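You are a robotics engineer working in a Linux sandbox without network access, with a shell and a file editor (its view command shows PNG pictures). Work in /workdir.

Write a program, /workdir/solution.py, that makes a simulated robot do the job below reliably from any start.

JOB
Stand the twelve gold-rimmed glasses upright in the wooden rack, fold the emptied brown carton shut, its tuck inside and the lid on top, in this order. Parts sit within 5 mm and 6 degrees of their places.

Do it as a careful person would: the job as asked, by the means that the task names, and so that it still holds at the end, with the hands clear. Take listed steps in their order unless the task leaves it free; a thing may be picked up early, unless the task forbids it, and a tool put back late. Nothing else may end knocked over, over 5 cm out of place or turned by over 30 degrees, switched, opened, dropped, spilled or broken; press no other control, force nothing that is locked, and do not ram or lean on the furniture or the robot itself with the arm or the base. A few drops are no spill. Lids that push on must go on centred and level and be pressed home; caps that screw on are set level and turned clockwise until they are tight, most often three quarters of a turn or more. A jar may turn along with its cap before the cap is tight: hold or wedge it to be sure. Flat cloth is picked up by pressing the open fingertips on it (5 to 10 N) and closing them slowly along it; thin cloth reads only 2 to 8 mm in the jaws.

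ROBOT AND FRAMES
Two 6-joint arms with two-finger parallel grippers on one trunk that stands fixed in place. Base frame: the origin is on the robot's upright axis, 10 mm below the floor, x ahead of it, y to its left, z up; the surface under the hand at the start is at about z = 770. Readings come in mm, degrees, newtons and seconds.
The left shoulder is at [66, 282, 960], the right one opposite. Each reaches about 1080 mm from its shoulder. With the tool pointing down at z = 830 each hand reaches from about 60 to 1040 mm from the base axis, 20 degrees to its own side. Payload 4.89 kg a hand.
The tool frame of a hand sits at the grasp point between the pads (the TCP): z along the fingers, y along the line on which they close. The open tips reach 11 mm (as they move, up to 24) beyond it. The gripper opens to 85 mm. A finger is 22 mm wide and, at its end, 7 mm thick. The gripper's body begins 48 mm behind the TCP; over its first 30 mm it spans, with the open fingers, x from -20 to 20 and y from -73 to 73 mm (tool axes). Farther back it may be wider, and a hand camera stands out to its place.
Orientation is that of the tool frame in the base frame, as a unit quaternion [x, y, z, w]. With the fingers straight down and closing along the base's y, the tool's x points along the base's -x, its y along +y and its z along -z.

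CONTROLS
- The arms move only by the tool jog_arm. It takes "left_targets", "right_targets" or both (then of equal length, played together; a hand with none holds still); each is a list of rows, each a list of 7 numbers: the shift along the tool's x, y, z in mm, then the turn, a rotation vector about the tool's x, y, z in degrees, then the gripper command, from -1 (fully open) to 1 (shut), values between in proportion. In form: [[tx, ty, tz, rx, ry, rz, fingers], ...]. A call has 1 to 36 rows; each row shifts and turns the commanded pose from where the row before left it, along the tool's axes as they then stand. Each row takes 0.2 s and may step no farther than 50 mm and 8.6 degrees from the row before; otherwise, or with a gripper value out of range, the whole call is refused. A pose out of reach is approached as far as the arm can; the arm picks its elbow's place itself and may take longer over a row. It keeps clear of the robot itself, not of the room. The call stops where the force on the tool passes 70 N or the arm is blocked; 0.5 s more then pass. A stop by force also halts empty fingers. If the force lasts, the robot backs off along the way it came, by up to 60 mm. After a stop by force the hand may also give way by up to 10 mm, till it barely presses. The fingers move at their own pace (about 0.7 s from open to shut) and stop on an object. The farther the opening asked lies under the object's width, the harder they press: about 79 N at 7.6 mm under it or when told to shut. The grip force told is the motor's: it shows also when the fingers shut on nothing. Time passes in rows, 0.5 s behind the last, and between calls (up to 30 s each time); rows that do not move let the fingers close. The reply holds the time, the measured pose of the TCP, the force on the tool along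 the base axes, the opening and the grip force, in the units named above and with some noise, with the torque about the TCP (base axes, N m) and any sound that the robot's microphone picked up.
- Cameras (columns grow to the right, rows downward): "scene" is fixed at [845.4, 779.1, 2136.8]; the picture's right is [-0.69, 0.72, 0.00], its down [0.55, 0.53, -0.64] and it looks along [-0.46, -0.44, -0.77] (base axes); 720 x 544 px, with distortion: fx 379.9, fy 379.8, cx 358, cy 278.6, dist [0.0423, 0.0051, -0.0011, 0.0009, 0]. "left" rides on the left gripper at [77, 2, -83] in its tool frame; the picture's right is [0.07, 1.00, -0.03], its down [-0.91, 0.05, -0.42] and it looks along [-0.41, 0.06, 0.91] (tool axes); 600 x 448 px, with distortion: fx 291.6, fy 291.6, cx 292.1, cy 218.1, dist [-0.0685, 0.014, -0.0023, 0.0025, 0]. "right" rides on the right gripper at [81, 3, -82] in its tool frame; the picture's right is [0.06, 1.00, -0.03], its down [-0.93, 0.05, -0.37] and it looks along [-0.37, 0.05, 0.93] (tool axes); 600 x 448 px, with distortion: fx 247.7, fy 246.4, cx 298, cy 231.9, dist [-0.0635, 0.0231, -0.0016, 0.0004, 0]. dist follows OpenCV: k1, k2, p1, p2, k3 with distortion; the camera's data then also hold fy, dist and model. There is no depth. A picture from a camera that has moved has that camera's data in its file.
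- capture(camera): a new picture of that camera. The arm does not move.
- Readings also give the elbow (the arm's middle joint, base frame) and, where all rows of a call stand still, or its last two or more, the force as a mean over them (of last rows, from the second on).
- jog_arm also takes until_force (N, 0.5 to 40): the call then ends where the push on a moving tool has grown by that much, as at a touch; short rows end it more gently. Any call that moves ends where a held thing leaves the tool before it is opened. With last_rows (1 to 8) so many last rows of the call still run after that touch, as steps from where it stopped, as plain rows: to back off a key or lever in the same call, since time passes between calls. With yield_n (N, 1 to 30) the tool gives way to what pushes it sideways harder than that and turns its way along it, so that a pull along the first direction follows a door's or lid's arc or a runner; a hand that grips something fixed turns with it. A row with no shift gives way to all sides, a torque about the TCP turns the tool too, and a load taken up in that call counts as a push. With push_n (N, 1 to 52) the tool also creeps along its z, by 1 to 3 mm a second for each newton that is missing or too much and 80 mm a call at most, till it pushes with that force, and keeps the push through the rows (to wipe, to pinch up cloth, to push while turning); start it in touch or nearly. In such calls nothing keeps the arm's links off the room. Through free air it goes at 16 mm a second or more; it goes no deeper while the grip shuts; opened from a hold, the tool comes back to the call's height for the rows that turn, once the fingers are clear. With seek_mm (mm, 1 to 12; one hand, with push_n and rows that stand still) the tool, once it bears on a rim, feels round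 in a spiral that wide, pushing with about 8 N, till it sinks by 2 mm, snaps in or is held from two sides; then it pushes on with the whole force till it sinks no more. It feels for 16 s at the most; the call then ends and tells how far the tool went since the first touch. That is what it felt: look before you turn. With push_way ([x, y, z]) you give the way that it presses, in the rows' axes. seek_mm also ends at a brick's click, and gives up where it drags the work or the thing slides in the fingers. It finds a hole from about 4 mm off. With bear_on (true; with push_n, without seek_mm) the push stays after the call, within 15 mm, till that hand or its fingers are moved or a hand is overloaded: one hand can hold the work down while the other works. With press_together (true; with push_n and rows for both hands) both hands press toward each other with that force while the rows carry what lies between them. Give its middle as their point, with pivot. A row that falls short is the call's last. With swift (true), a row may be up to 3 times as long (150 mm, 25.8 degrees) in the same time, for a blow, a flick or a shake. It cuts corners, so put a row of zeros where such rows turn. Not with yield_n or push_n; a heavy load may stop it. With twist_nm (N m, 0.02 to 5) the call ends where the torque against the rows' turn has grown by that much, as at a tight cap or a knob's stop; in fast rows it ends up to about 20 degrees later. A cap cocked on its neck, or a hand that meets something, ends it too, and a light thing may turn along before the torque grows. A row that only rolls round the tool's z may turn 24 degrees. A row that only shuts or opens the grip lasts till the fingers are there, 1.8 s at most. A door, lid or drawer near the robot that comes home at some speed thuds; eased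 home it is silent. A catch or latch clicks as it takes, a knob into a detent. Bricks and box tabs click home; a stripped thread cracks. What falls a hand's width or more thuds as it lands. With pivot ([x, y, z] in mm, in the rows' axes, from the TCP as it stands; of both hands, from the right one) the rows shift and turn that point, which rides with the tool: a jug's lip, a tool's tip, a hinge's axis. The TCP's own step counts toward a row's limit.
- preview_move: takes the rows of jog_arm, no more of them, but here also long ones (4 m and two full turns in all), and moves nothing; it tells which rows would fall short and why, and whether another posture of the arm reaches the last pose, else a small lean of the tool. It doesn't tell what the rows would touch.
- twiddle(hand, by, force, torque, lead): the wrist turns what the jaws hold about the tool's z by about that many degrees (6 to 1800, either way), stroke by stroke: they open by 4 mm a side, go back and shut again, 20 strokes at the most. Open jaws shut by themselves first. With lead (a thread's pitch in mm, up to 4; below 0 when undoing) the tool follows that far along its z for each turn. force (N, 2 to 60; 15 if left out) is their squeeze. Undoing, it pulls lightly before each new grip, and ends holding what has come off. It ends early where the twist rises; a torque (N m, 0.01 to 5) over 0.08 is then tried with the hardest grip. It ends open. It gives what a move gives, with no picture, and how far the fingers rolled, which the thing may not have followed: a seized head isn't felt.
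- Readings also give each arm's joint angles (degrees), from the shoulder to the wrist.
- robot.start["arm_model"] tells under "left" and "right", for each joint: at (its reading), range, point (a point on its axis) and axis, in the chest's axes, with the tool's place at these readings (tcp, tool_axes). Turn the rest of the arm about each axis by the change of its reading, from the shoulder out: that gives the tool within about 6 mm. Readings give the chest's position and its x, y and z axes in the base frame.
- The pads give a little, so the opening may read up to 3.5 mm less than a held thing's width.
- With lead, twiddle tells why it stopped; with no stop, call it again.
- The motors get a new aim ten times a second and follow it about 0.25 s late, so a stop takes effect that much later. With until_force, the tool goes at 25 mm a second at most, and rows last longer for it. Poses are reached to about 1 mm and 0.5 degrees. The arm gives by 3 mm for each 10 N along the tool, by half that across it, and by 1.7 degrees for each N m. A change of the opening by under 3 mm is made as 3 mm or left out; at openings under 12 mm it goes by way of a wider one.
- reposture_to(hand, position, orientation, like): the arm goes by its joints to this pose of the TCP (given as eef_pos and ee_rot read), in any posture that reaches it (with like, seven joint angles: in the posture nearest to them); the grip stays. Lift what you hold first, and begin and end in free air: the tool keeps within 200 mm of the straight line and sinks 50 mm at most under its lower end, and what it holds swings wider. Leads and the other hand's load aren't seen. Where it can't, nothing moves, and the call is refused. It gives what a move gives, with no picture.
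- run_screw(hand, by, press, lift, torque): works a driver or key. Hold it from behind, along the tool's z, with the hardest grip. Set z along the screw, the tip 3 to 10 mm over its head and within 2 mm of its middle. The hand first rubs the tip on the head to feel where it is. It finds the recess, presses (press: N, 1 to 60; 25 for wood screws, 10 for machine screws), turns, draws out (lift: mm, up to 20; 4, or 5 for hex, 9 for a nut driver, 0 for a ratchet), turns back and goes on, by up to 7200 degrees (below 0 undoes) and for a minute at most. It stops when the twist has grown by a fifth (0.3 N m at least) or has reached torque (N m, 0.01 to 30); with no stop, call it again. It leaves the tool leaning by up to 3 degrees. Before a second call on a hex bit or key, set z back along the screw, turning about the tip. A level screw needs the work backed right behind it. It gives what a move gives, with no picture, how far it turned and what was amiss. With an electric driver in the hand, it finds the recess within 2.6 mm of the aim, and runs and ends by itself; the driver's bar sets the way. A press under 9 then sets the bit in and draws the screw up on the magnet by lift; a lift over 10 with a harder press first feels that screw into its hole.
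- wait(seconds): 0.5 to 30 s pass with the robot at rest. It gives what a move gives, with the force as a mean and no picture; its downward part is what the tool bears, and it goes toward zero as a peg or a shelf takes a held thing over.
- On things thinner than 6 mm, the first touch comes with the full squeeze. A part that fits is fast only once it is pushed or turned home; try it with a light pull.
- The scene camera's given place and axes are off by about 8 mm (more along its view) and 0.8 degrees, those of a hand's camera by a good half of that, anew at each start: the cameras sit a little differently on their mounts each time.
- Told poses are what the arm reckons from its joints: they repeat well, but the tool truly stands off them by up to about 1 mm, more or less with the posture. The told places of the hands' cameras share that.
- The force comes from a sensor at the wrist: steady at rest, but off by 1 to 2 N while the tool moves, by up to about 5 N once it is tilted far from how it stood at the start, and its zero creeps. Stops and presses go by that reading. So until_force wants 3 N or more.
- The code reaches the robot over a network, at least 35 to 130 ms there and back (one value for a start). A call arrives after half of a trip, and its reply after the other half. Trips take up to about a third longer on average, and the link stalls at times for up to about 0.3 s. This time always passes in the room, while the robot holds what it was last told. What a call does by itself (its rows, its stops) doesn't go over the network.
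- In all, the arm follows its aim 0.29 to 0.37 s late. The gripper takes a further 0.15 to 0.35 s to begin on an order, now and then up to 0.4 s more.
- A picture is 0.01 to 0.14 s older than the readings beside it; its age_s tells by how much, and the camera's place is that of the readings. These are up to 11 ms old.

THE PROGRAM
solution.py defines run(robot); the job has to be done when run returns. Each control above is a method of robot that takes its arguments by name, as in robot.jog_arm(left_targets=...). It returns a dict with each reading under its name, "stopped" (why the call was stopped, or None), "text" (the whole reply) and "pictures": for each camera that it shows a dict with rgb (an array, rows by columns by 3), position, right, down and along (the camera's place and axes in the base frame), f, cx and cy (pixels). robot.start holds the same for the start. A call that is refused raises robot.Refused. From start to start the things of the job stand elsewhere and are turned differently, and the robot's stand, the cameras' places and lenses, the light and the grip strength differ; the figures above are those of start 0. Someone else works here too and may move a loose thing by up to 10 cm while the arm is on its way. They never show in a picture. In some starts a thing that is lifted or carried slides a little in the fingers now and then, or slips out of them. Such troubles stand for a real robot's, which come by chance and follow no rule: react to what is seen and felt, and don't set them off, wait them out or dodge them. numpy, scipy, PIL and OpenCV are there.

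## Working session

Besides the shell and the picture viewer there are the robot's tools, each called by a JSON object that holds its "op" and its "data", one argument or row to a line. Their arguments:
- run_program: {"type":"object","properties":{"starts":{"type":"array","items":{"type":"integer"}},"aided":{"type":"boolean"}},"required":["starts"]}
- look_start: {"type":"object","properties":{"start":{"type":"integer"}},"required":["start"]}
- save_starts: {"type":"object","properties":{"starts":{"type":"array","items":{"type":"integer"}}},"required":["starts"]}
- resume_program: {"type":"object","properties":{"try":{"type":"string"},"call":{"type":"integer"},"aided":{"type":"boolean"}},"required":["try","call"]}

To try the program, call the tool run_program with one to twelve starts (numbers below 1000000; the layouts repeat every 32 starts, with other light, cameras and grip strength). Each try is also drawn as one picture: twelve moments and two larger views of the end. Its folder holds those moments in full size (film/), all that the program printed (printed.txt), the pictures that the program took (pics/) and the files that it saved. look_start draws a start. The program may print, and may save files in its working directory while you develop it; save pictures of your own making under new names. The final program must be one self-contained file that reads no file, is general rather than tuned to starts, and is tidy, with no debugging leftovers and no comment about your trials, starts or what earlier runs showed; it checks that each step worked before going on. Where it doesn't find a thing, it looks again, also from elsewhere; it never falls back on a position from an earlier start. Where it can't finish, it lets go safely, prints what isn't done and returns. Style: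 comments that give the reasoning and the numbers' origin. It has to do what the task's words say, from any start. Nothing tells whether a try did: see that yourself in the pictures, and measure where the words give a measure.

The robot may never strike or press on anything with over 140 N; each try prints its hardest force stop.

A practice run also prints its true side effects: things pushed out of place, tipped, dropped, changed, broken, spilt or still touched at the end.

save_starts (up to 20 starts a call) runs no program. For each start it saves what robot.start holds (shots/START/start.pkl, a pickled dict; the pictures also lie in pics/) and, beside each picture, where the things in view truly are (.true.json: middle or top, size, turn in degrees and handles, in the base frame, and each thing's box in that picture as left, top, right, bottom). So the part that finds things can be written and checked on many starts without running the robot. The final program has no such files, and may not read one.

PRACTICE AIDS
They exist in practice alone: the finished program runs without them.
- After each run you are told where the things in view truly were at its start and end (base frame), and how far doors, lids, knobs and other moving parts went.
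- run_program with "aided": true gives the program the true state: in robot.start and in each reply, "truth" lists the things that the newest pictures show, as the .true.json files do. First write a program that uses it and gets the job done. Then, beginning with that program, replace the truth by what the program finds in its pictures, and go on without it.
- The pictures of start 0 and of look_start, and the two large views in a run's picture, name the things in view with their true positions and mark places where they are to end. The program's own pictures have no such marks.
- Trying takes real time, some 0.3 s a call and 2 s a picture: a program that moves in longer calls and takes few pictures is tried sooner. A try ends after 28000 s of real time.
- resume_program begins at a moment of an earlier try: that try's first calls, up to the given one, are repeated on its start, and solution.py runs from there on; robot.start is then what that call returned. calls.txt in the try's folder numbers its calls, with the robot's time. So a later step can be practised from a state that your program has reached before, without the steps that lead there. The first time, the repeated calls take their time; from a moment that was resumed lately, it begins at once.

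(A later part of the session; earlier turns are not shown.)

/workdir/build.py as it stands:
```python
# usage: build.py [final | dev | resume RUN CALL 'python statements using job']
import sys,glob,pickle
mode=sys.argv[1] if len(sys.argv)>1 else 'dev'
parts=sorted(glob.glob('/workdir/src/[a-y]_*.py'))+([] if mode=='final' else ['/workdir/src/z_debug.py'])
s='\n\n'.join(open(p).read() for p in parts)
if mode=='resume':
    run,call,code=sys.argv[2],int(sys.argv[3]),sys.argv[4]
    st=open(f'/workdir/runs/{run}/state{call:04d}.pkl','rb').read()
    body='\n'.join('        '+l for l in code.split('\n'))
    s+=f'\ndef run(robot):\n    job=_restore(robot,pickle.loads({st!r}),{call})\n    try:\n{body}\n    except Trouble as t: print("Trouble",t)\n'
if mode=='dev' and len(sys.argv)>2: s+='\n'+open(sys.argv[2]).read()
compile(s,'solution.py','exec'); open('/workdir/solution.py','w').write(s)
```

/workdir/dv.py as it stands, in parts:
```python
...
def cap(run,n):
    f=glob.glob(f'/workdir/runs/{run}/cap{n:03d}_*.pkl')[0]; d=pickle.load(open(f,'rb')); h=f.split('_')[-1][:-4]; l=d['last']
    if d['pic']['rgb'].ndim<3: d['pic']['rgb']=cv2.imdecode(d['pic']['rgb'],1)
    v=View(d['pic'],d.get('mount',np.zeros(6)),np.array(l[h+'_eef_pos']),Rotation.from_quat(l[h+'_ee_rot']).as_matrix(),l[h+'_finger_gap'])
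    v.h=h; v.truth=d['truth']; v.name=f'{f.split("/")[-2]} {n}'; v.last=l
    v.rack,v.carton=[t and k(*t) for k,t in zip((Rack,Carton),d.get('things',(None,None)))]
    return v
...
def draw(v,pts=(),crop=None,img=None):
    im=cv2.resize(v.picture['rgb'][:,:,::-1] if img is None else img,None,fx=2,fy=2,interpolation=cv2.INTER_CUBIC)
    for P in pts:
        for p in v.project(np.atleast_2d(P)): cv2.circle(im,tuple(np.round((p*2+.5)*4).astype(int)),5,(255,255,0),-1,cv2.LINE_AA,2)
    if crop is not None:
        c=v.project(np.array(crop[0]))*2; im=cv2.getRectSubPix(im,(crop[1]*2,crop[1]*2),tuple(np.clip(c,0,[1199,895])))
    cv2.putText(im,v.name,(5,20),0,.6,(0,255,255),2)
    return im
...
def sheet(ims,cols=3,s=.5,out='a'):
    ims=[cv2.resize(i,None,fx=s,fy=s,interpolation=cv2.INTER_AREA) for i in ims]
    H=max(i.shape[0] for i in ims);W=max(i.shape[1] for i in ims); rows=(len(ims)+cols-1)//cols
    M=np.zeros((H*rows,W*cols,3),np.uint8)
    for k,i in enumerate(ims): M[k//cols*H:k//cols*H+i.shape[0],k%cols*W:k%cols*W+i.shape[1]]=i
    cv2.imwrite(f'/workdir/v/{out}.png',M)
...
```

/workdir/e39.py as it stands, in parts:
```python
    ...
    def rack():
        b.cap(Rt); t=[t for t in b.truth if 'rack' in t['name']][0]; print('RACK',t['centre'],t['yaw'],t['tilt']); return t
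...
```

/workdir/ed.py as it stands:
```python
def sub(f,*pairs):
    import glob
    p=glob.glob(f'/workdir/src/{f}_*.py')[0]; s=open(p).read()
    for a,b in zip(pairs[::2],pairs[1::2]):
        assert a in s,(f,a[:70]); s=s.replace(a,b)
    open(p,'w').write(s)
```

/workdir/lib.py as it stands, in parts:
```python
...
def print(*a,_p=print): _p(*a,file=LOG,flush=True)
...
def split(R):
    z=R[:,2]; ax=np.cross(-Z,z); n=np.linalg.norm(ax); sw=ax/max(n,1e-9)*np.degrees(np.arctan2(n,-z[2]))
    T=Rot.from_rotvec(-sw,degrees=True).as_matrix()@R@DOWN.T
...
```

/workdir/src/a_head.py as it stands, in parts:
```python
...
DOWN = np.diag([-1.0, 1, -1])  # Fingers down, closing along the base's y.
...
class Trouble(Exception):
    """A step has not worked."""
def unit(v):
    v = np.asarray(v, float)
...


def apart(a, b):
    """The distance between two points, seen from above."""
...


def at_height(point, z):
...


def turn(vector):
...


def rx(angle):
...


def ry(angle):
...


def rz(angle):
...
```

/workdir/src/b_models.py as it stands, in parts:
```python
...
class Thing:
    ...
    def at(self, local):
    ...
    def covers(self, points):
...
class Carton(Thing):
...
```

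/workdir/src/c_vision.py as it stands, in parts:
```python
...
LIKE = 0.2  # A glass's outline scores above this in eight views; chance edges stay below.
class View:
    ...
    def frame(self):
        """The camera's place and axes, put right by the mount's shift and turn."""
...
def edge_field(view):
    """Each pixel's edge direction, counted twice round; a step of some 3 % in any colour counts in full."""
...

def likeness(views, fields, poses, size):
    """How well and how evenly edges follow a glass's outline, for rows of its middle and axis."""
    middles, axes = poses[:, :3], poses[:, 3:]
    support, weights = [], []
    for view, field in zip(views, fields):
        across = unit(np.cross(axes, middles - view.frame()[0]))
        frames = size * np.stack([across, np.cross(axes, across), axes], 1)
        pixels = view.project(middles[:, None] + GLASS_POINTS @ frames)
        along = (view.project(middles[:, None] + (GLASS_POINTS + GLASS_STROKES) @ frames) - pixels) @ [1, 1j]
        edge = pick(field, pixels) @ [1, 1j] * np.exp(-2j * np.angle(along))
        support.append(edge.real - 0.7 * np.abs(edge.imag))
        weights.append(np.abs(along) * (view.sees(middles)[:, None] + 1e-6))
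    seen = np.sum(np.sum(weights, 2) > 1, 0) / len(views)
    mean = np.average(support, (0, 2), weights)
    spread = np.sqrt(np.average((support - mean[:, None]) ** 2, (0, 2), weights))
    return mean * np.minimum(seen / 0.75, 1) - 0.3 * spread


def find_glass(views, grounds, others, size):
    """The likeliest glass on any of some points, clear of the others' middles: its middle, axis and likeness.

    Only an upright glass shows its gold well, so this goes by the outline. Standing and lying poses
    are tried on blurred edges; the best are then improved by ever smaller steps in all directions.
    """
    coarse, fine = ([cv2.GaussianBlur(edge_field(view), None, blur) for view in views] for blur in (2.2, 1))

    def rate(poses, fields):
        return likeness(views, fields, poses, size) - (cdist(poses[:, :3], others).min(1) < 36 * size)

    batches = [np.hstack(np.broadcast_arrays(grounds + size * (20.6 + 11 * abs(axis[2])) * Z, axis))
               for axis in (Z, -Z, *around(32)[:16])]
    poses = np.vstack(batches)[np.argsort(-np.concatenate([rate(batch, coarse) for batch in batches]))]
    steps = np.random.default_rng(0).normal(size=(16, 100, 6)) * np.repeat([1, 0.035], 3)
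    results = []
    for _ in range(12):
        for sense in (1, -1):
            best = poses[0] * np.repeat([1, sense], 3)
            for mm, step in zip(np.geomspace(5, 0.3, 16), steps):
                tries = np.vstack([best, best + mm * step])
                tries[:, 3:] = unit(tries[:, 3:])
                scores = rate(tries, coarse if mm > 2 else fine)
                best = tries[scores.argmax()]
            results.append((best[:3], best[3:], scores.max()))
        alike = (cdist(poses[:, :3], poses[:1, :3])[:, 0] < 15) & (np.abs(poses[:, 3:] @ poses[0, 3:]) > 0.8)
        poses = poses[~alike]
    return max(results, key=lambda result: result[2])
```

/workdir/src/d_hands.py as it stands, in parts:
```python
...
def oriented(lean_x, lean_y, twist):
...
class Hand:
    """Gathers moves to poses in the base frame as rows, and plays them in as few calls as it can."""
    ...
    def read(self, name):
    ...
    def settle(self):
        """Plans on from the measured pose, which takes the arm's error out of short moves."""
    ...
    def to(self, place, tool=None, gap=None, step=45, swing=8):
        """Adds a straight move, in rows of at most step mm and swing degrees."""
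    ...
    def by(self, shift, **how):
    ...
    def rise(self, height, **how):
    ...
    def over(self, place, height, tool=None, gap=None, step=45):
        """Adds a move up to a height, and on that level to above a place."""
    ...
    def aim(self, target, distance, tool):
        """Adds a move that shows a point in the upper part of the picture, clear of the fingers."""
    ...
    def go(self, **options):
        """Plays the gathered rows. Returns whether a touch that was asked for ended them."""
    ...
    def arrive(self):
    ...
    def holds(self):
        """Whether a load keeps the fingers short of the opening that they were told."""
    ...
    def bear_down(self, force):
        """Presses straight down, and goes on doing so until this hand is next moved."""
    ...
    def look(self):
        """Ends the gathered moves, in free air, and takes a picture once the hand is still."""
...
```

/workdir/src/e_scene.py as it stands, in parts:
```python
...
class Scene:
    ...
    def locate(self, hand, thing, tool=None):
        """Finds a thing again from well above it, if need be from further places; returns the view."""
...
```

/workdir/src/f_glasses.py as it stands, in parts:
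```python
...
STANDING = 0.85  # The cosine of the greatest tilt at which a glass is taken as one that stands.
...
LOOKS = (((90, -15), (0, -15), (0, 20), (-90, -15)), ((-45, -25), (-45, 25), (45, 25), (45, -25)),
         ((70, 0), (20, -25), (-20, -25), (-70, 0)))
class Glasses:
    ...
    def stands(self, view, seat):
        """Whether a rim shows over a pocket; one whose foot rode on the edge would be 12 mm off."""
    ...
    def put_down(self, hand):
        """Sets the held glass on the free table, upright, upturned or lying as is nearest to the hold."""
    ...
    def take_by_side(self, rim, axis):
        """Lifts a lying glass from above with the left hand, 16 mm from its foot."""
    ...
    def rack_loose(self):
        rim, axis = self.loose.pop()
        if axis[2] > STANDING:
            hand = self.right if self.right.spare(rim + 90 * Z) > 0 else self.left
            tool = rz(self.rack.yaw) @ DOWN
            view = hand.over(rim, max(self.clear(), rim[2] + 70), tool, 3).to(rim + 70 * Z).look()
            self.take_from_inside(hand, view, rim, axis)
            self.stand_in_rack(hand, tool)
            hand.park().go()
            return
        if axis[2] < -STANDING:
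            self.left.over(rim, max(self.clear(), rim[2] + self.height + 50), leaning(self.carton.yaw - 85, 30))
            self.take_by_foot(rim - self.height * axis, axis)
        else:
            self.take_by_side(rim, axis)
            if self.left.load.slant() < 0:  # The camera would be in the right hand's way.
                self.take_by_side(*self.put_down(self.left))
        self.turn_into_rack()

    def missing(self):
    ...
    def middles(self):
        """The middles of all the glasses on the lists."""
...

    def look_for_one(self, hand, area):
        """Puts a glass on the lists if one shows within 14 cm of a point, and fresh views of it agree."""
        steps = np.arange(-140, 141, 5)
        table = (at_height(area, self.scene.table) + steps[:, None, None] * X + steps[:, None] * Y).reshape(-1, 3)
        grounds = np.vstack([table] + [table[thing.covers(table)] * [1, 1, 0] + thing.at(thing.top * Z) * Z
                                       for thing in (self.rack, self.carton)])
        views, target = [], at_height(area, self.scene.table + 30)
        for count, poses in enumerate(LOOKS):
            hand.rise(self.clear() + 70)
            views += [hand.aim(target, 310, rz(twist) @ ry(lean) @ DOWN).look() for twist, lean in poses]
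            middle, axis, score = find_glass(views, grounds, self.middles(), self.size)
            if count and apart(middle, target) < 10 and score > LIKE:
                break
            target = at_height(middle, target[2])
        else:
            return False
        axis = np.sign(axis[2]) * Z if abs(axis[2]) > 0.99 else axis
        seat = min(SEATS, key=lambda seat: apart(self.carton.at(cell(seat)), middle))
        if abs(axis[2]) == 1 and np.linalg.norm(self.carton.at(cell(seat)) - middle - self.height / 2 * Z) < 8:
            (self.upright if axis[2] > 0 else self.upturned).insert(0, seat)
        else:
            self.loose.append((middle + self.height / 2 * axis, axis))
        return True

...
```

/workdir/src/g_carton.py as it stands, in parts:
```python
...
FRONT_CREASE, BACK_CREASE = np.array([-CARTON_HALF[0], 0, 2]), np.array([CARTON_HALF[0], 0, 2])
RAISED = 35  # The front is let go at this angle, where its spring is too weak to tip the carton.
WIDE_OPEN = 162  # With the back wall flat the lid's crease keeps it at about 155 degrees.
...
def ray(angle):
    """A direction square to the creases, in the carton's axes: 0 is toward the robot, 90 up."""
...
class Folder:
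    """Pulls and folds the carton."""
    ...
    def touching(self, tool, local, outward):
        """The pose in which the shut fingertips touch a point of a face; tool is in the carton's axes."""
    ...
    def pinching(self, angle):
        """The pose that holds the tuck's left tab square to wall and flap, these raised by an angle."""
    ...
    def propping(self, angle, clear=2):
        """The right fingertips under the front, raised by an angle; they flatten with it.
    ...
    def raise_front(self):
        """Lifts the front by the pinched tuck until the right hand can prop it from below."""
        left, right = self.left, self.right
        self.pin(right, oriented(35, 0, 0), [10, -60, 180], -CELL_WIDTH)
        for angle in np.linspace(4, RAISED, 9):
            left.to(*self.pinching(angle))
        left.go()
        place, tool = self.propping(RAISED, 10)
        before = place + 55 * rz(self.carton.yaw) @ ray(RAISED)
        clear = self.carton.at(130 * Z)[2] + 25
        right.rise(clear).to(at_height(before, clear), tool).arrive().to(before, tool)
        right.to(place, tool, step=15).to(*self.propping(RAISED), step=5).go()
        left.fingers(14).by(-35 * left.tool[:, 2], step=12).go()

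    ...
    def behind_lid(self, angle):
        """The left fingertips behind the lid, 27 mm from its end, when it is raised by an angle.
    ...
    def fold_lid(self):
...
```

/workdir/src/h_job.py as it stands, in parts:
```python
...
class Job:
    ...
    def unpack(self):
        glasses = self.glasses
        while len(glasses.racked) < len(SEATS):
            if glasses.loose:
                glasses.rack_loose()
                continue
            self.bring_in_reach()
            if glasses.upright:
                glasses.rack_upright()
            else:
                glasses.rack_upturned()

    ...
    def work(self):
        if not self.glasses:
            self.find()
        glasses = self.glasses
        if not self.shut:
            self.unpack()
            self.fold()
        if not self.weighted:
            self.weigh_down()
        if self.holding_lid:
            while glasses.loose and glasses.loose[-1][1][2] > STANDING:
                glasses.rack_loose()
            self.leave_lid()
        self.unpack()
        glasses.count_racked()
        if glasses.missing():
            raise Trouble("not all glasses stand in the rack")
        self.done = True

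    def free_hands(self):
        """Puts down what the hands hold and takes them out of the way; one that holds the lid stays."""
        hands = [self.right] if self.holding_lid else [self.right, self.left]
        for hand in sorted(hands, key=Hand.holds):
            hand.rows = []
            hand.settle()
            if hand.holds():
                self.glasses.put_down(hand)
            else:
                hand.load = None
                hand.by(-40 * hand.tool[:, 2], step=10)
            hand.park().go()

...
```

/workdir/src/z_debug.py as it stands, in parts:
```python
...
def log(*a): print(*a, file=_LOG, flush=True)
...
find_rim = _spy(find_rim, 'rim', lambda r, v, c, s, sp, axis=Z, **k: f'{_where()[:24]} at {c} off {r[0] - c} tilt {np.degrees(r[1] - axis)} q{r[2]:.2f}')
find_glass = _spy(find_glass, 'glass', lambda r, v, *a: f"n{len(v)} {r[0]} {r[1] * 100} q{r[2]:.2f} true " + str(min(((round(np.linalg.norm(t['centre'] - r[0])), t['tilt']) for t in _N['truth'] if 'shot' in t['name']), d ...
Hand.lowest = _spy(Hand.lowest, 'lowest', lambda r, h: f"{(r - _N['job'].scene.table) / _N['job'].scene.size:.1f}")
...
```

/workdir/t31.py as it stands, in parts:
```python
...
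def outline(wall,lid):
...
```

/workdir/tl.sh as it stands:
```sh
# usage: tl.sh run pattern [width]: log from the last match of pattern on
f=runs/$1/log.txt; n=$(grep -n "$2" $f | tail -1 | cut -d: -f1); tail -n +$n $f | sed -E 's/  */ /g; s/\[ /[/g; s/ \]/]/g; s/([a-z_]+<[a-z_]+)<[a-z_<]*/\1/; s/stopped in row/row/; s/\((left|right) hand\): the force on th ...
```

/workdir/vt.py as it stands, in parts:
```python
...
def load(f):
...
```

```bash
cd /workdir && cat > gl.sh <<'E'
grep -E "^    glass|DROP|!! " runs/$1/log.txt | sed -E 's/ +/ /g; s/\[ /[/g; s/\.[0-9]? / /g; s/\.[0-9]?\]/]/g; s/ glass //' | head -${2:-30}
E
for s in 33 34 31; do echo "-- $s"; bash gl.sh 075_start$s $((s==34?8:20)); done; grep -B3 -m1 REACH runs/075_start33/log.txt | sed -E 's/ +/ /g' | cut -c1-150;  grep REACH runs/075_start33/log.txt | sed -E 's/ +/ /g' | cut -c1-150; python3 - <<'E'
from dv import *
ims=[]
for r,tag in (('075_start34','cell'),('075_start31','rack')):
    s=open(f'runs/{r}/log.txt').read(); s=s[s.index('DROP '+tag):]
    n=[int(l.split()[2]) for l in s.split('\n') if 'CAP' in l and 'look_for' in l]
    for i in (1,4,6):
        v=cap(r,n[i]); ims.append(draw(v,crop=([786,91,837] if tag=='cell' else [681,-58,800],200)))
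sheet(ims,3,.9)
E
```

```text
-- 33
DROP cell
!! TROUBLE rack_upturned Trouble('test drop cell')
n4 [809 319 827] [-93 34 -4] q0.16 true (60, 180)
n8 [704 199 772] [94 -33 5] q-0.01 true (106, 119)
n12 [873 198 837] [-24 -96 5] q-0.05 true (63, 180)
n4 [565 -170 772] [98 2 -16] q0.07 true (124, 0)
n8 [673 -197 767] [-97 -2 -23] q-0.03 true (69, 0)
n12 [672 -195 773 ] [-98 1 -15 ] q-0.02 true (65, 0)
n4 [695 200 762] [-28 -94 17] q0.06 true (118, 119)
n8 [778 163 838] [26 83 -48] q0.23 true (1, 119)
n12 [778 163 837] [26 83 -48] q0.23 true (1, 119)
DROP table
!! TROUBLE rack_upturned Trouble('test drop table')
n4 [481 50 782] [-98 17 7] q0.27 true (2, 86)
n8 [480 50 782 ] [-98 17 6] q0.23 true (2, 86)
!! TROUBLE rack_loose Trouble('the fingers did not get round a lying glass')
n4 [594 -38 781] [-8 -99 9] q0.33 true (2, 86)
n8 [593 -37 781] [-8 -99 9] q0.30 true (2, 86)
DROP rack
!! TROUBLE rack_upturned Trouble('test drop rack')
-- 34
DROP cell
!! TROUBLE rack_upturned Trouble('test drop cell')
n4 [785 90 833] [19 77 -59] q0.34 true (3, 122)
n8 [675 68 756] [-99 4 3] q0.17 true (73, 0)
n12 [675 68 758] [-99 6 -7] q0.11 true (72, 0)
n4 [719 31 817] [-47 -50 -72] q0.01 true (41, 0)
n8 [447 -221 777] [88 -45 9] q-0.06 true (208, 0)
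n12 [554 -251 754] [5 -99 -12] q-0.09 true (125, 0)
-- 31
DROP cell
!! TROUBLE rack_upturned Trouble('test drop cell')
n4 [663 173 836] [15 86 -47] q0.28 true (1, 117)
n8 [663 173 835] [15 86 -47] q0.25 true (1, 117)
DROP table
!! TROUBLE rack_upturned Trouble('test drop table')
n4 [502 131 778] [-37 -91 11] q0.32 true (2, 86)
n8 [502 131 777 ] [-37 -92 8] q0.29 true (1, 86)
DROP rack
!! TROUBLE rack_upturned Trouble('test drop rack')
n4 [754 -141 769] [-97 3 -22] q0.08 true (85, 0)
n8 [598 -191 776 ] [-99 -4 13] q0.04 true (127, 0)
n12 [623 -125 802] [-14 -15 -97] q0.01 true (59, 0)
n4 [617 -122 805] [2 -24 -97 ] q0.06 true (56, 0)
n8 [618 -120 801 ] [0 -30 -95] q0.03 true (53, 0)
n12 [615 -124 801] [9 -16 -98] q0.02 true (58, 0)
n4 [662 347 793] [-96 14 21] q0.17 true (54, 180)
n8 [663 347 793 ] [-97 14 18] q0.08 true (53, 180)
n12 [663 347 792] [-97 15 16] q0.08 true (53, 180)
n4 [752 -140 768] [-95 0 -28] q0.09 true (85, 0)
== fold_lid () after call 552
c553 l t1234 arrive<fold_lid<fold<work [647.3 266.8 985.2] e [-0.1 -0.4 -8.6] F [-1.1 0.2 1.3] gap 0.0 
c554 l t1238 feel<fold_lid<fold<work [917.4 268. 897.1] e [-0.6 0.9 -0.7] F [-1.4 -0.1 1.7] gap 0.0 
c555 l t1242 feel<fold_lid<fold<work [917.2 268.6 807.4] e [-0.8 1.5 9.6] F [-1.3 -0.1 1.3] gap 0.0 REACH
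c555 l t1242 feel<fold_lid<fold<work [917.2 268.6 807.4] e [-0.8 1.5 9.6] F [-1.3 -0.1 1.3] gap 0.0 REACH
c556 r t1244 free_hands<recover [535.5 250.6 860.6] e [ 115.5 570.6 -139.4] F [1.7 0.6 0.5] gap 0.0 REACH
c557 r t1244 free_hands<recover [535.5 250.7 860.8] e [ 115.5 570.7 -139.2] F [1.5 0.7 0.1] gap 0.0 REACH
```

View /workdir/v/a.png

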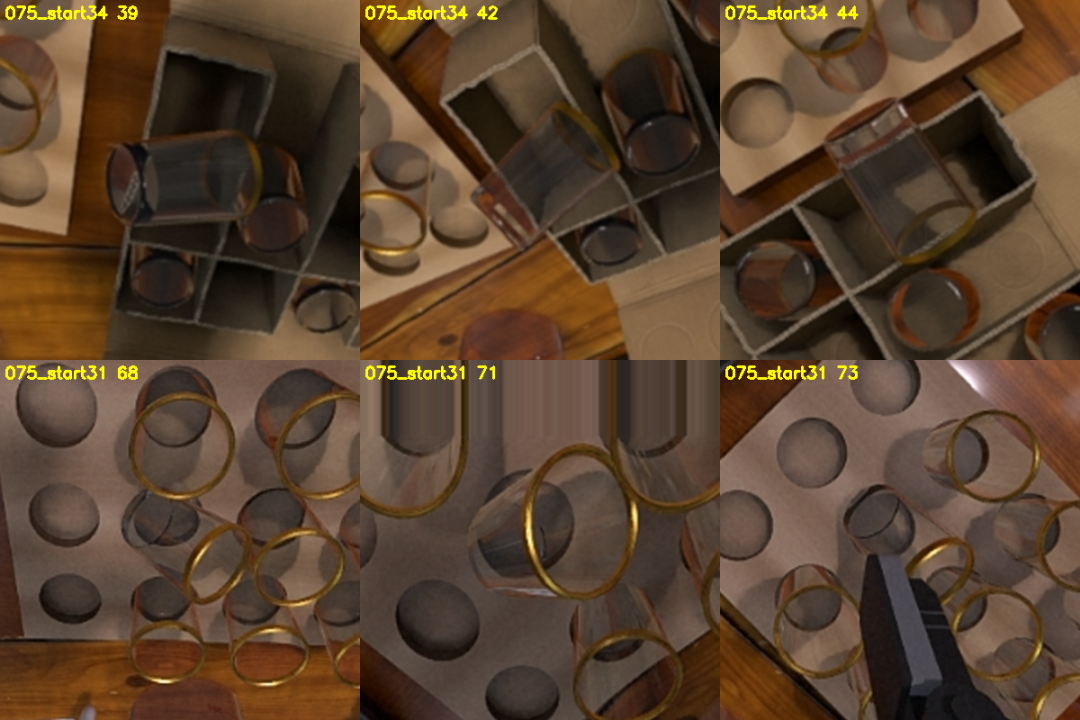

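```bash
cd /workdir && cat > /tmp/code.txt <<'E'
f=job.folder; right=job.right; left=job.left
def pv(h,name,*poses):
    for p in poses: h.to(*p)
    rows,h.rows=h.rows,[]; h.settle()
    r=robot.preview_move(**{h.side+'_targets':rows}); print(name,poses[-1][0],len(rows),r['text'][:200])
clear = f.carton.at(200 * Z)[2] + 30
place, tool = f.behind_lid(WIDE_OPEN)
left.rise(clear).arrive().over(place, clear, tool).to(place + 100 * Z, step=25).arrive()
pv(left,'down',(place,tool))
pv(left,'down-40',(place-40*X,tool))
pv(left,'down lean',(place,rx(-15)@tool))
pv(right,'r up',(right.place+100*Z,right.tool))
pv(right,'r side',(right.place+20*Z-100*Y,right.tool))
print(left.read('elbow'),right.read('elbow'),left.read('joint angles'),right.read('joint angles'))
left.by(-80*Z).go()
p=robot.capture(camera='scene')['pictures']['scene']['rgb']; cv2.imwrite('sc.png',cv2.resize(p[120:400,130:480,::-1],None,fx=2.5,fy=2.5))
E
python3 build.py resume 075_start33 552 "$(cat /tmp/code.txt)"
```

```text
(no output)
```

{"op": "resume_program", "data": {
  "try": "075_start33",
  "call": 552
}}

```text
start 33: the program ran to its end; ended at 1239 s after 11 calls; force stops 0; side effects: dozen carton flap is still touched; picture: runs/076_start33/film.png
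truly, at the start (base frame, mm): wooden glass rack middle [757.0, -51.0, 770.0], turned -94.0 degrees; gold-rimmed shot glass middle [911.0, 291.0, 795.0], turned -107.0 degrees; gold-rimmed shot glass middle [896.0, 241.0, 795.0], turned -107.0 degrees; gold-rimmed shot glass middle [880.0, 191.0, 795.0], turned -107.0 degrees; gold-rimmed shot glass middle [864.0, 142.0, 795.0], turned -107.0 degrees; gold-rimmed shot glass middle [860.0, 307.0, 795.0], turned -107.0 degrees; gold-rimmed shot glass middle [845.0, 257.0, 795.0], turned -107.0 degrees; gold-rimmed shot glass middle [829.0, 207.0, 795.0], turned -107.0 degrees; gold-rimmed shot glass middle [813.0, 158.0, 795.0], turned -107.0 degrees; gold-rimmed shot glass middle [809.0, 323.0, 795.0], turned -107.0 degrees; gold-rimmed shot glass middle [793.0, 273.0, 795.0], turned -107.0 degrees; gold-rimmed shot glass middle [778.0, 223.0, 795.0], turned -107.0 degrees; gold-rimmed shot glass middle [762.0, 174.0, 795.0], turned -107.0 degrees; brown carton middle [837.0, 232.0, 794.0], turned -107.0 degrees; kitchen scale tare button middle [705.0, 451.0, 780.0], slid to -0.0 (shut 0.0, open 2.0); kitchen scale middle [769.0, 530.0, 770.0], turned -71.0 degrees
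truly, at the end (base frame, mm): wooden glass rack middle [749.0, -48.0, 770.0], turned -94.0 degrees; gold-rimmed shot glass middle [681.0, -138.0, 801.0], turned -107.0 degrees; gold-rimmed shot glass middle [743.0, -143.0, 801.0], turned 48.0 degrees; gold-rimmed shot glass middle [750.0, -17.0, 801.0], turned -106.0 degrees; gold-rimmed shot glass middle [747.0, -79.0, 801.0], turned 48.0 degrees; gold-rimmed shot glass middle [805.0, -146.0, 801.0], turned 55.0 degrees; gold-rimmed shot glass middle [683.0, -75.0, 801.0], turned -107.0 degrees; gold-rimmed shot glass middle [810.0, -83.0, 801.0], turned 99.0 degrees; gold-rimmed shot glass middle [755.0, 46.0, 801.0], turned -106.0 degrees; gold-rimmed shot glass middle [690.0, -12.0, 801.0], turned -106.0 degrees; gold-rimmed shot glass middle [812.0, -20.0, 801.0], turned -102.0 degrees; gold-rimmed shot glass middle [693.0, 49.0, 801.0], turned -107.0 degrees; gold-rimmed shot glass middle [818.0, 43.0, 801.0], turned 36.0 degrees; brown carton middle [622.0, 275.0, 794.0], turned -107.0 degrees; brown carton top flap middle [569.0, 291.0, 829.0], turned to -0.0 degrees (shut 0.0, open 100.0); brown carton slotted tuck middle [595.0, 283.0, 819.0], turned to -4.3 degrees (shut 0.0, open 80.0)
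truly, parts that move: kitchen scale tare button slides from 0 (shut) to 2 (open) mm: -0 at the start, -0 to -0 on the way, -0 at the end; brown carton slotted tuck turns from 0 (shut) to 80 (open) degrees: 40 at the start, -7 to 40.2 on the way, -4.3 at the end; brown carton front wall turns from 0 (shut) to 90 (open) degrees: 90 at the start, 90 to 90 on the way, 90 at the end; brown carton top flap turns from 0 (shut) to 100 (open) degrees: 87.1 at the start, -0 to 90.9 on the way, -0 at the end; brown carton lid turns from 0 (shut) to 100 (open) degrees: 60 at the start, 60 to 60.5 on the way, 60.5 at the end; brown carton back wall turns from 0 (shut) to 90 (open) degrees: 40.1 at the start, 40.1 to 43.7 on the way, 43.7 at the end; spare carton top flap turns from 0 (shut) to 100 (open) degrees: -0 at the start, -0 to -0 on the way, -0 at the end
down [918.  267.1 797.8] 3 left hand would fall short: row 3 (row 3: the arm would meet the other arm; short by 14.0 mm and 0.0 degrees; no clear posture reaches the last pose from here; it does with the tool turned by [7.0, -1
down-40 [878.  267.1 797.8] 3 every row is in reach
down lean [918.  267.1 797.8] 3 every row is in reach
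r up [549.8 258.2 951.4] 3 right hand would fall short: row 1, 2, 3 (row 1: the arm would meet the other arm; short by 17.0 mm and 0.0 degrees; no clear posture reaches the last pose from here; it does with the tool turned by [
r side [549.8 158.3 871.5] 3 every row is in reach
[ 430.   404.9 1168.1] [ 267.1 -172.1 1236. ] [   1.2   60.7    0.    33.5   94.1   90.1 -105.2] [ 48.8  49.5   0.   85.2 176.4 103.4  75.1]
```

```bash
cd /workdir && python3 - <<'E'
from ed import sub
sub('g','''        sideways, forward = (np.interp(angle, (RAISED, 75), (first, 30)) for first in (45, 40))
''','''        sideways = np.interp(angle, (RAISED, 75, 120, 180), (45, 30, 30, 38))
        forward = np.interp(angle, (RAISED, 75, 120, 180), (40, 30, 30, 15))
''')
E
cat > t35.py <<'E'
import glob,pickle,subprocess,re
for f in sorted(glob.glob('/workdir/src/[a-h]_*.py')): exec(open(f).read())
np.set_printoptions(precision=0,suppress=True,linewidth=200)
st=pickle.load(open('shots/0/start.pkl','rb')); AM=st['arm_model']
def fk(h,q):
    m=AM[h]; R=np.eye(3); t=np.array([0,0,960.]); P=[]
    for p,a,d in zip(np.array(m['point']),np.array(m['axis']),q-np.array(m['at'])):
        P.append(R@p+t); Q=turn(a*d); t=t+R@(p-Q@p); R=R@Q
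    return np.array(P+[R@m['tcp']+t]),R@np.array(m['tool_axes']).T
def ik(h,place,tool):
    q0=np.array(st[h+'_joint angles']); ex=lambda v:np.insert(v,2,0)
    def r(v):
        P,R=fk(h,ex(v)); return np.r_[P[-1]-place,200*(R[:,2]-tool[:,2]),.001*v[-1]]
    return fk(h,ex(least_squares(r,np.delete(q0,2)).x))[0]
def gap(l,r):
    A,B=(np.vstack([np.linspace(a,b,12) for a,b in zip(P[1:-1],P[2:-1])]) for P in (ik('left',*l),ik('right',*r)))
    return cdist(A,B).min()
class S: left=right=None
def folder(x,y,yaw,s):
    S.carton=Carton([x,y,759],yaw,s); S.size=s; return Folder(S)
f=folder(623,279.5,-17,1.019)
def prop(lx,ly,ang,al,cl): return f.touching(oriented(lx,ly,-15),FRONT_CREASE+66*ray(min(ang,90))+al*ray(ang)+cl*ray(ang-90)-25*Y,ray(ang-90))
p,t=f.behind_lid(162); r=prop(30,-30,180,29,2)
print('limit',gap((p+12*Z,t),r),'ok',gap((p-40*X,t),r),gap((p,rx(-15)@t),r),'limit',gap(f.pinching(35),(np.array([404,305.5,904]),prop(30,-48,35,34,10)[1])))
for k,x,y,yaw,s in ((1,600,285,-17,1.02),(4,573,262,5,1.06),(6,562,287,-4,1.07),(16,571,267,6,1),(25,588,263,-6,1.05),(30,535,312,-11,.95),(31,572,275,-11,1.05),(11,660,183,-23,1.06),(24,634,223,-4,1.03)):
    f=folder(x,y,yaw,s); p,t=f.propping(RAISED,10); b=at_height(p+55*rz(yaw)@ray(RAISED),759+130*s+25)
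    pinL=f.touching(rz(-90)@DOWN,[26,0,65],Z); pinR=f.touching(oriented(35,0,0),[26,-51,65],Z); lookR=f.touching(oriented(35,0,0),[10,-60,180],Z)
    print(k,np.array([gap(f.pinching(3),lookR),gap(f.pinching(35),pinR),gap(f.pinching(35),(b,t)),gap(f.pinching(35),(p,t))]),np.array([gap(pinL,f.propping(a)) for a in (35,75,120,180)]),np.array([gap(f.behind_lid(a),f.propping(180)) for a in (162,70,2)]))
E
python3 t35.py
```

```text
limit 241.6354247747545 ok 263.1775042946567 255.72988536113704 limit 139.91396486434968
1 [329. 248. 145. 210.] [225. 201. 171. 156.] [279. 280. 283.]
4 [355. 259. 260. 299.] [317. 221. 191. 172.] [366. 302. 291.]
6 [355. 261. 179. 227.] [247. 212. 182. 166.] [316. 296. 290.]
16 [337. 247. 265. 300.] [317. 216. 187. 169.] [348. 292. 284.]
25 [350. 257. 210. 259.] [278. 211. 181. 165.] [326. 293. 289.]
30 [311. 235. 117. 182.] [197. 197. 168. 154.] [291. 270. 275.]
31 [345. 257. 162. 217.] [236. 207. 176. 161.] [299. 289. 287.]
11 [348. 258. 229. 288.] [304. 206. 175. 159.] [239. 289. 288.]
24 [346. 253. 288. 302.] [317. 213. 184. 167.] [340. 294. 288.]
```

```bash
cd /workdir && python3 - <<'E'
s=open('t35.py').read()
s=s.replace("return fk(h,ex(least_squares(r,np.delete(q0,2)).x))[0]","""P=fk(h,ex(least_squares(r,np.delete(q0,2)).x))[0]
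    n=unit(np.cross(at_height(P[4]-P[0],0),Z))*(1 if h=='left' else -1); sh=at_height(P[0],960); pl=lambda p,o:p+(o-(p-sh)@n)*n
    W=place-255*tool[:,2]
    return np.array([sh,pl(sh,138),pl(P[3],138),pl(P[3],7),pl(P[4],7),pl(P[4],133),W,W-50*tool[:,2],W])""")
open('t35.py','w').write(s)
E
python3 t35.py
```

```text
limit 110.87766377954213 ok 126.46872985038287 131.32983208269695 limit 62.102151100544404
1 [366. 282. 105. 151.] [162. 186. 196. 175.] [178. 289. 314.]
4 [355. 300. 284. 310.] [317. 251. 224. 214.] [302. 324. 360.]
6 [374. 301. 188. 214.] [227. 226. 211. 196.] [243. 313. 344.]
16 [342. 291. 288. 315.] [323. 245. 220. 212.] [311. 315. 355.]
25 [369. 298. 203. 241.] [250. 238. 210. 196.] [244. 311. 345.]
30 [348. 272. 108. 141.] [154. 168. 192. 176.] [211. 284. 290.]
31 [373. 294. 149. 185.] [197. 203. 204. 186.] [215. 305. 335.]
11 [376. 295. 162. 223.] [224. 229. 202. 182.] [174. 305. 340.]
24 [356. 295. 271. 319.] [318. 241. 215. 204.] [260. 314. 354.]
```

```bash
cd /workdir && bash tl.sh 075_start33 "== fold " 140 | head -26
```

```text
== fold () after call 533
c534 l t1190 look<approach [722.3 321.5 952.6] e [-0.2 0. -1.] F [-0.8 -0.4 1.3] gap 40.3 
c535 CAP 145 left look<approach C[837,235,794]-107/0 fwall=90.0 stuck=40.2
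 fit carton[837.4 236.7 759.9] -17.0 1.019 q0.94 seen0.82
c536 l t1192 arrive<pull [664.6 371.4 823.7] e [-0.3 0. 0.5] F [-0.5 -0.5 1.6] gap 40.3 
c537 l t1195 grip<pull [666.2 371.3 796.8] e [1.3 -0.1 3.6] F [-0.2 -0.5 8.7] gap 1.6 
c538 l t1201 pull<fold [450.3 411.8 798.5] e [0.9 -1.1 -1.] F [-0.5 0. 0.9] gap 1.6 
== raise_front () after call 538
c539 r t1204 look<pin [607.2 204.4 968.3] e [-0.9 0.5 1.5] F [1.2 1.1 0.8] gap 0.0 
c540 CAP 146 right look<pin C[619,277,794]-107/0 stuck=3.2 tflap=90.7
 fit carton[619.9 275.8 759.9] -17.1 1.019 q0.96 seen1.00
c541 r t1206 bear_down<press [626.4 204.8 852.8] e [0.6 0.1 -0.1] F [0.8 0.4 0.7] gap 0.0 
c542 r t1208 bear_down<press [626.9 204.8 846.8] e [1.1 0.1 -6.1] F [-1.6 -0.6 15.2] gap 0.0 
 lowest 62.3
c543 l t1210 raise_front<fold [486.5 399. 857.] e [0.7 -0.2 -0.1] F [0.5 2.7 0.4] gap 1.6 
c544 r t1213 arrive<raise_front [378.8 306.9 902.9] e [0.2 -0.2 -14.6] F [1.6 0.1 1.] gap 0.0 
c545 r t1215 raise_front<fold [426.2 292.3 817.5] e [0.1 -0.1 -1.3] F [-1. 0.1 -1.9] gap 0.0 
c546 l t1217 raise_front<fold [505.7 391.9 885.6] e [0.7 -1.4 -0.2] F [-0.4 0.5 0.6] gap 14.1 
== fold_flap () after call 546
c547 l t1219 look<pin [634.7 322.5 967.7] e [-0.2 -2. 0.3] F [-0.8 0.5 1.1] gap 0.0 
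c548 CAP 147 left look<pin C[622,275,794]-107/0 stuck=-4.3 tflap=73.9
 fit carton[621.9 274.7 759.9] -16.4 1.019 q0.93 seen0.75
c549 l t1221 bear_down<press [647.8 267.4 853.6] e [0.4 0.2 0.] F [-0.8 -0.1 1.7] gap 0.0 
c550 l t1223 bear_down<press [647.5 267.6 849.8] e [0.1 0.4 -3.8] F [-3.8 0.8 15.3] gap 0.0 
 lowest 64.5
c551 r t1231 bear_down<press [549. 258. 857.5] e [-0. 0.4 1.] F [1. 0. 0.7] gap 0.0 
```

```bash
cd /workdir && python3 - <<'E'
from ed import sub
sub('g','(40, 30, 30, 15)','(46, 30, 30, 15)','''        place, tool = self.propping(RAISED, 10)
        before = place + 55 * rz(self.carton.yaw) @ ray(RAISED)
        clear = self.carton.at(130 * Z)[2] + 25
        right.rise(clear).to(at_height(before, clear), tool).arrive().to(before, tool)
        right.to(place, tool, step=15).to(*self.propping(RAISED), step=5).go()
''','''        place, tool = self.propping(RAISED, 12)  # A touch would bend the tuck while that is pinched.
        before = place + rz(self.carton.yaw) @ (55 * ray(RAISED) - 70 * Y)  # From the right, clear of the left arm.
        right.over(before, self.carton.at(155 * Z)[2], tool).arrive().to(before, tool).to(place, tool, step=15).go()
''')
s=open('src/c_vision.py').read()
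s=s[:s.index('def find_glass')]+'''def find_glass(views, grounds, others, size, guesses):
    """The likeliest glass on any of some points, clear of the others' middles: its pose and likeness.

    Only an upright glass shows its gold well, so this goes by the outline. Poses some 15 degrees
    apart are tried on the blurred edges of the last four views. The best of them, and the guesses
    given, are then improved on all views by ever smaller steps in all directions.
    """
    coarse, fine = ([(view, cv2.GaussianBlur(edge_field(view), None, blur)) for view in views] for blur in (2.2, 1))

    def rate(poses, fields):
        return likeness(fields, poses, size) - (cdist(poses[:, :3], others).min(1) < 36 * size)

    axes = [rz(heading) @ ry(tilt) @ Z for tilt, headings in (
        (0, [0]), (180, [0]), (25, range(0, 360, 45)), (60, range(0, 360, 20)), (90, range(0, 180, 12)))
        for heading in headings]
    batches = [np.hstack(np.broadcast_arrays(grounds + size * (20.6 + 11 * abs(axis[2])) * Z, axis)) for axis in axes]
    poses = np.vstack(batches)[np.argsort(-np.concatenate([rate(batch, coarse[-4:]) for batch in batches]))]
    for _ in range(16):
        guesses = guesses + [poses[0], poses[0] * np.repeat([1, -1], 3)]  # Blurred, rim and foot look alike.
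        poses = poses[(cdist(poses[:, :3], poses[:1, :3])[:, 0] > 15) | (np.abs(poses[:, 3:] @ poses[0, 3:]) < 0.8)]
    steps = np.random.default_rng(0).normal(size=(16, 100, 6)) * np.repeat([1, 0.035], 3)
    results = []
    for best in guesses:
        for mm, step in zip(np.geomspace(5, 0.3, 16), steps):
            tries = np.vstack([best, best + mm * step])
            tries[:, 3:] = unit(tries[:, 3:])
            scores = rate(tries, coarse if mm > 2 else fine)
            best = tries[scores.argmax()]
        results.append((best, scores.max()))
    return max(results, key=lambda result: result[1])
'''
open('src/c_vision.py','w').write(s)
sub('c','def likeness(views, fields, poses, size):','def likeness(fields, poses, size):','for view, field in zip(views, fields):','for view, field in fields:','> 1, 0) / len(views)','> 1, 0) / len(fields)')
sub('f','''        grounds = np.vstack([table] + [table[thing.covers(table)] * [1, 1, 0] + thing.at(thing.top * Z) * Z
                                       for thing in (self.rack, self.carton)])
        views, target = [], at_height(area, self.scene.table + 30)
        for count, poses in enumerate(LOOKS):
            hand.rise(self.clear() + 70)
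            views += [hand.aim(target, 310, rz(twist) @ ry(lean) @ DOWN).look() for twist, lean in poses]
            middle, axis, score = find_glass(views, grounds, self.middles(), self.size)
            if count and apart(middle, target) < 10 and score > LIKE:
                break
            target = at_height(middle, target[2])
''','''        # It may also lie on the rack or on the carton, or have sunk some way between the dividers.
        grounds = np.vstack([table] + [table[thing.covers(table)] * [1, 1, 0] + thing.at((thing.top - sunk) * Z) * Z
                                       for thing, sunk in ((self.rack, 3), (self.carton, 3), (self.carton, 15))])
        views, guesses, target = [], [], at_height(area, self.scene.table + 30)
        for looks, like in zip(LOOKS, (np.inf, LIKE, 0.7 * LIKE)):
            hand.rise(self.clear() + 70, gap=0)
            views += [hand.aim(target, 310, rz(twist) @ ry(lean) @ DOWN).look() for twist, lean in looks]
            pose, score = find_glass(views, grounds, self.middles(), self.size, guesses)
            middle, axis = pose[:3], pose[3:]
            if apart(middle, target) < 10 and score > like:
                break
            guesses, target = guesses + [pose], at_height(middle, target[2])
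''','''                self.take_by_side(*self.put_down(self.left))
''','''                self.look_for_one(self.left, self.put_down(self.left)[0])
                return
''')
sub('h','''            if glasses.loose:
                glasses.rack_loose()
                continue
''','''            if glasses.missing():
                raise Trouble("a glass was not found")
            if glasses.loose:
                glasses.rack_loose()
                continue
''','''        for hand in sorted(hands, key=Hand.holds):''','''        for hand in sorted(hands, key=lambda hand: (hand.holds(), hand is not self.link.moved_last)):''')
sub('z',"""{r[0]} {r[1] * 100} q{r[2]:.2f}""","""{r[0][:3]} {r[0][3:] * 100} q{r[1]:.2f}""","t['centre'] - r[0])","t['centre'] - r[0][:3])")
E
sed -i 's/b=at_height(p+55\*rz(yaw)@ray(RAISED)/b=at_height(p+rz(yaw)@(55*ray(RAISED)-70*Y)/' t35.py; python3 t35.py | sed -n '2p;7,8p'
cat > t36.py <<'E'
# replays the stray search on logged rounds
from dv import *
for r in sys.argv[1:]:
    s=open(f'runs/{r}/log.txt').read()
    for part in s.split('DROP ')[1:]:
        n=[int(l.split()[2]) for l in part.split('\n') if 'CAP' in l and 'look_for' in l][:8]
        if not n: continue
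        vs=[cap(r,i) for i in n]; v=vs[0]; known=pickle.load(open(glob.glob(f'runs/{r}/cap{n[0]:03d}_*')[0],'rb'))['known']
        e,ax=vs[1].frame(); area=e+310*ax@unit([0,-.22,1]); steps=np.arange(-140,141,5)
        table=(at_height(area,v.carton.place[2])+steps[:,None,None]*X+steps[:,None]*Y).reshape(-1,3)
        g=np.vstack([table]+[table[t.covers(table)]*[1,1,0]+t.at((t.top-k)*Z)*Z for t,k in ((v.rack,3),(v.carton,3),(v.carton,15))])
        G=[];o=''
        for m in (4,8):
            t0=time.time(); p,q=find_glass(vs[:m],g,known,v.rack.size,G); G=[p]
            o+=f" q{q:.2f} {min((round(np.linalg.norm(t['centre']-p[:3])),t['tilt']) for w in vs for t in w.truth if 'shot' in t['name'])} {np.degrees(np.arccos(p[5])):.0f} {time.time()-t0:.0f}s"
        print(r,part[:5].strip(),o,flush=True)
E
python3 t36.py 075_start33 & python3 t36.py 075_start34 075_start31; wait
```

```text
1 [366. 282. 146. 133.] [146. 186. 196. 175.] [178. 289. 314.]
30 [348. 272. 165. 129.] [138. 168. 192. 176.] [211. 284. 290.]
31 [373. 294. 201. 170.] [183. 203. 204. 186.] [215. 305. 335.]
075_start33 cell  q0.32 (2, 119) 119 7s q0.31 (2, 119) 119 8s
075_start34 cell  q0.33 (3, 122) 126 7s q0.32 (1, 122) 123 9s
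075_start33 table  q0.27 (2, 86) 86 4s q0.23 (2, 86) 85 6s
075_start31 cell  q0.28 (1, 117) 118 7s q0.25 (1, 117) 118 9s
075_start33 rack  q0.39 (1, 0) 2 6s q0.34 (2, 0) 1 7s
075_start31 table  q0.32 (1, 86) 81 4s q0.29 (1, 86) 85 6s
075_start33 flap  q0.48 (1, 180) 179 5s q0.47 (2, 180) 179 6s
075_start31 rack  q0.33 (2, 38) 36 5s q0.29 (2, 38) 36 7s
```

```bash
cd /workdir && python3 - <<'E'
from ed import sub
sub('f','''STANDING = 0.85  # The cosine of the greatest tilt at which a glass is taken as one that stands.''','''STANDING = 0.72  # A glass can be taken from inside up to a tilt of 44 degrees; this is its cosine.''','axis[2] < -STANDING','axis[2] < -0.95')
E
cat > /tmp/code.txt <<'E'
f=job.folder; right=job.right; left=job.left
right.to(*f.propping(180),swing=3); right.bear_down(15)
f.fold_lid()
job.free_hands()
for tw,le in ((0,0),(-90,-40),(90,-40)): left.aim(f.carton.at(40*Z),330,rz(f.carton.yaw+tw)@ry(le)@DOWN).look()
job.scene.locate(left,f.carton,DOWN)
E
python3 build.py resume 075_start33 552 "$(cat /tmp/code.txt)"
```

```text
(no output)
```

{"op": "resume_program", "data": {
  "try": "075_start33",
  "call": 552,
  "aided": true
}}

```text
start 33: the program ran to its end; ended at 1284 s after 21 calls; force stops 0; side effects: none; picture: runs/077_start33/film.png
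truly, at the start (base frame, mm): wooden glass rack middle [757.0, -51.0, 770.0], turned -94.0 degrees; gold-rimmed shot glass middle [911.0, 291.0, 795.0], turned -107.0 degrees; gold-rimmed shot glass middle [896.0, 241.0, 795.0], turned -107.0 degrees; gold-rimmed shot glass middle [880.0, 191.0, 795.0], turned -107.0 degrees; gold-rimmed shot glass middle [864.0, 142.0, 795.0], turned -107.0 degrees; gold-rimmed shot glass middle [860.0, 307.0, 795.0], turned -107.0 degrees; gold-rimmed shot glass middle [845.0, 257.0, 795.0], turned -107.0 degrees; gold-rimmed shot glass middle [829.0, 207.0, 795.0], turned -107.0 degrees; gold-rimmed shot glass middle [813.0, 158.0, 795.0], turned -107.0 degrees; gold-rimmed shot glass middle [809.0, 323.0, 795.0], turned -107.0 degrees; gold-rimmed shot glass middle [793.0, 273.0, 795.0], turned -107.0 degrees; gold-rimmed shot glass middle [778.0, 223.0, 795.0], turned -107.0 degrees; gold-rimmed shot glass middle [762.0, 174.0, 795.0], turned -107.0 degrees; brown carton middle [837.0, 232.0, 794.0], turned -107.0 degrees; kitchen scale tare button middle [705.0, 451.0, 780.0], slid to -0.0 (shut 0.0, open 2.0); kitchen scale middle [769.0, 530.0, 770.0], turned -71.0 degrees
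truly, at the end (base frame, mm): wooden glass rack middle [749.0, -48.0, 770.0], turned -94.0 degrees; gold-rimmed shot glass middle [681.0, -138.0, 801.0], turned -107.0 degrees; gold-rimmed shot glass middle [743.0, -143.0, 801.0], turned 48.0 degrees; gold-rimmed shot glass middle [750.0, -17.0, 801.0], turned -106.0 degrees; gold-rimmed shot glass middle [747.0, -79.0, 801.0], turned 48.0 degrees; gold-rimmed shot glass middle [805.0, -146.0, 801.0], turned 55.0 degrees; gold-rimmed shot glass middle [683.0, -75.0, 801.0], turned -107.0 degrees; gold-rimmed shot glass middle [810.0, -83.0, 801.0], turned 99.0 degrees; gold-rimmed shot glass middle [755.0, 46.0, 801.0], turned -106.0 degrees; gold-rimmed shot glass middle [690.0, -12.0, 801.0], turned -106.0 degrees; gold-rimmed shot glass middle [812.0, -20.0, 801.0], turned -102.0 degrees; gold-rimmed shot glass middle [693.0, 49.0, 801.0], turned -107.0 degrees; gold-rimmed shot glass middle [818.0, 43.0, 801.0], turned 36.0 degrees; brown carton middle [622.0, 276.0, 794.0], turned -107.0 degrees; brown carton lid middle [702.0, 252.0, 860.0], turned to 4.2 degrees (shut 0.0, open 100.0); brown carton back wall middle [723.0, 245.0, 789.0], turned to 41.2 degrees (shut 0.0, open 90.0)
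truly, parts that move: kitchen scale tare button slides from 0 (shut) to 2 (open) mm: -0 at the start, -0 to -0 on the way, -0 at the end; brown carton top flap turns from 0 (shut) to 100 (open) degrees: -0 at the start, -0 to 55.3 on the way, 55.3 at the end; brown carton slotted tuck turns from 0 (shut) to 80 (open) degrees: -4.3 at the start, -4.3 to -4.3 on the way, -4.3 at the end; brown carton lid turns from 0 (shut) to 100 (open) degrees: -0 at the start, -0 to 4.2 on the way, 4.2 at the end; brown carton back wall turns from 0 (shut) to 90 (open) degrees: 41.2 at the start, 41.2 to 41.2 on the way, 41.2 at the end
```

```bash
cd /workdir && bash tl.sh 077_start33 "== fold_lid" 130 | grep -v "free_hands\|t1... look"; python3 dv.py .62 4 077_start33 1 2 3 4
```

```text
== fold_lid () after call 556
c557 l t1238 arrive<fold_lid [647.5 268.1 988.5] e [-0.5 0.6 -5.3] F [-1.4 0.5 1.1] gap 0.0 
c558 l t1242 feel<fold_lid [918.7 267.6 897.9] e [0.7 0.5 0.1] F [-0.7 -0.4 1.8] gap 0.0 
c559 l t1246 feel<fold_lid [918.3 267.6 797.1] e [0.3 0.5 -0.7] F [-1.3 -0.2 1.7] gap 0.0 
c560 l t1254 bear_down<press [634.6 361.3 861.4] e [0.8 -0.3 0.1] F [-1. -0.8 2.1] gap 0.0 thud 
c561 l t1256 bear_down<press [634.2 361.2 858.3] e [0.4 -0.4 -3.] F [-2.8 -1.4 14.1] gap 0.0 thud 
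 lowest 70.6
c563 CAP 1 right look<fold_lid C[622,275,794]-107/0 clid=-0.0 stuck=-4.3
 fit shut carton[621.6 275.3 759.9] -16.6 1.019 q0.65 seen1.00
c567 CAP 2 left look C[622,276,794]-107/0 clid=4.2 bwall=41.2
c569 CAP 3 left look C[622,276,794]-107/0 clid=4.2
c571 CAP 4 left look C[622,276,794]-107/0 clid=4.2 bwall=41.2
c573 CAP 5 left look<locate C[622,276,794]-107/0 clid=4.2 bwall=41.2
 fit carton[622. 276.3 759.9] -16.5 1.019 q0.95 seen0.94
```

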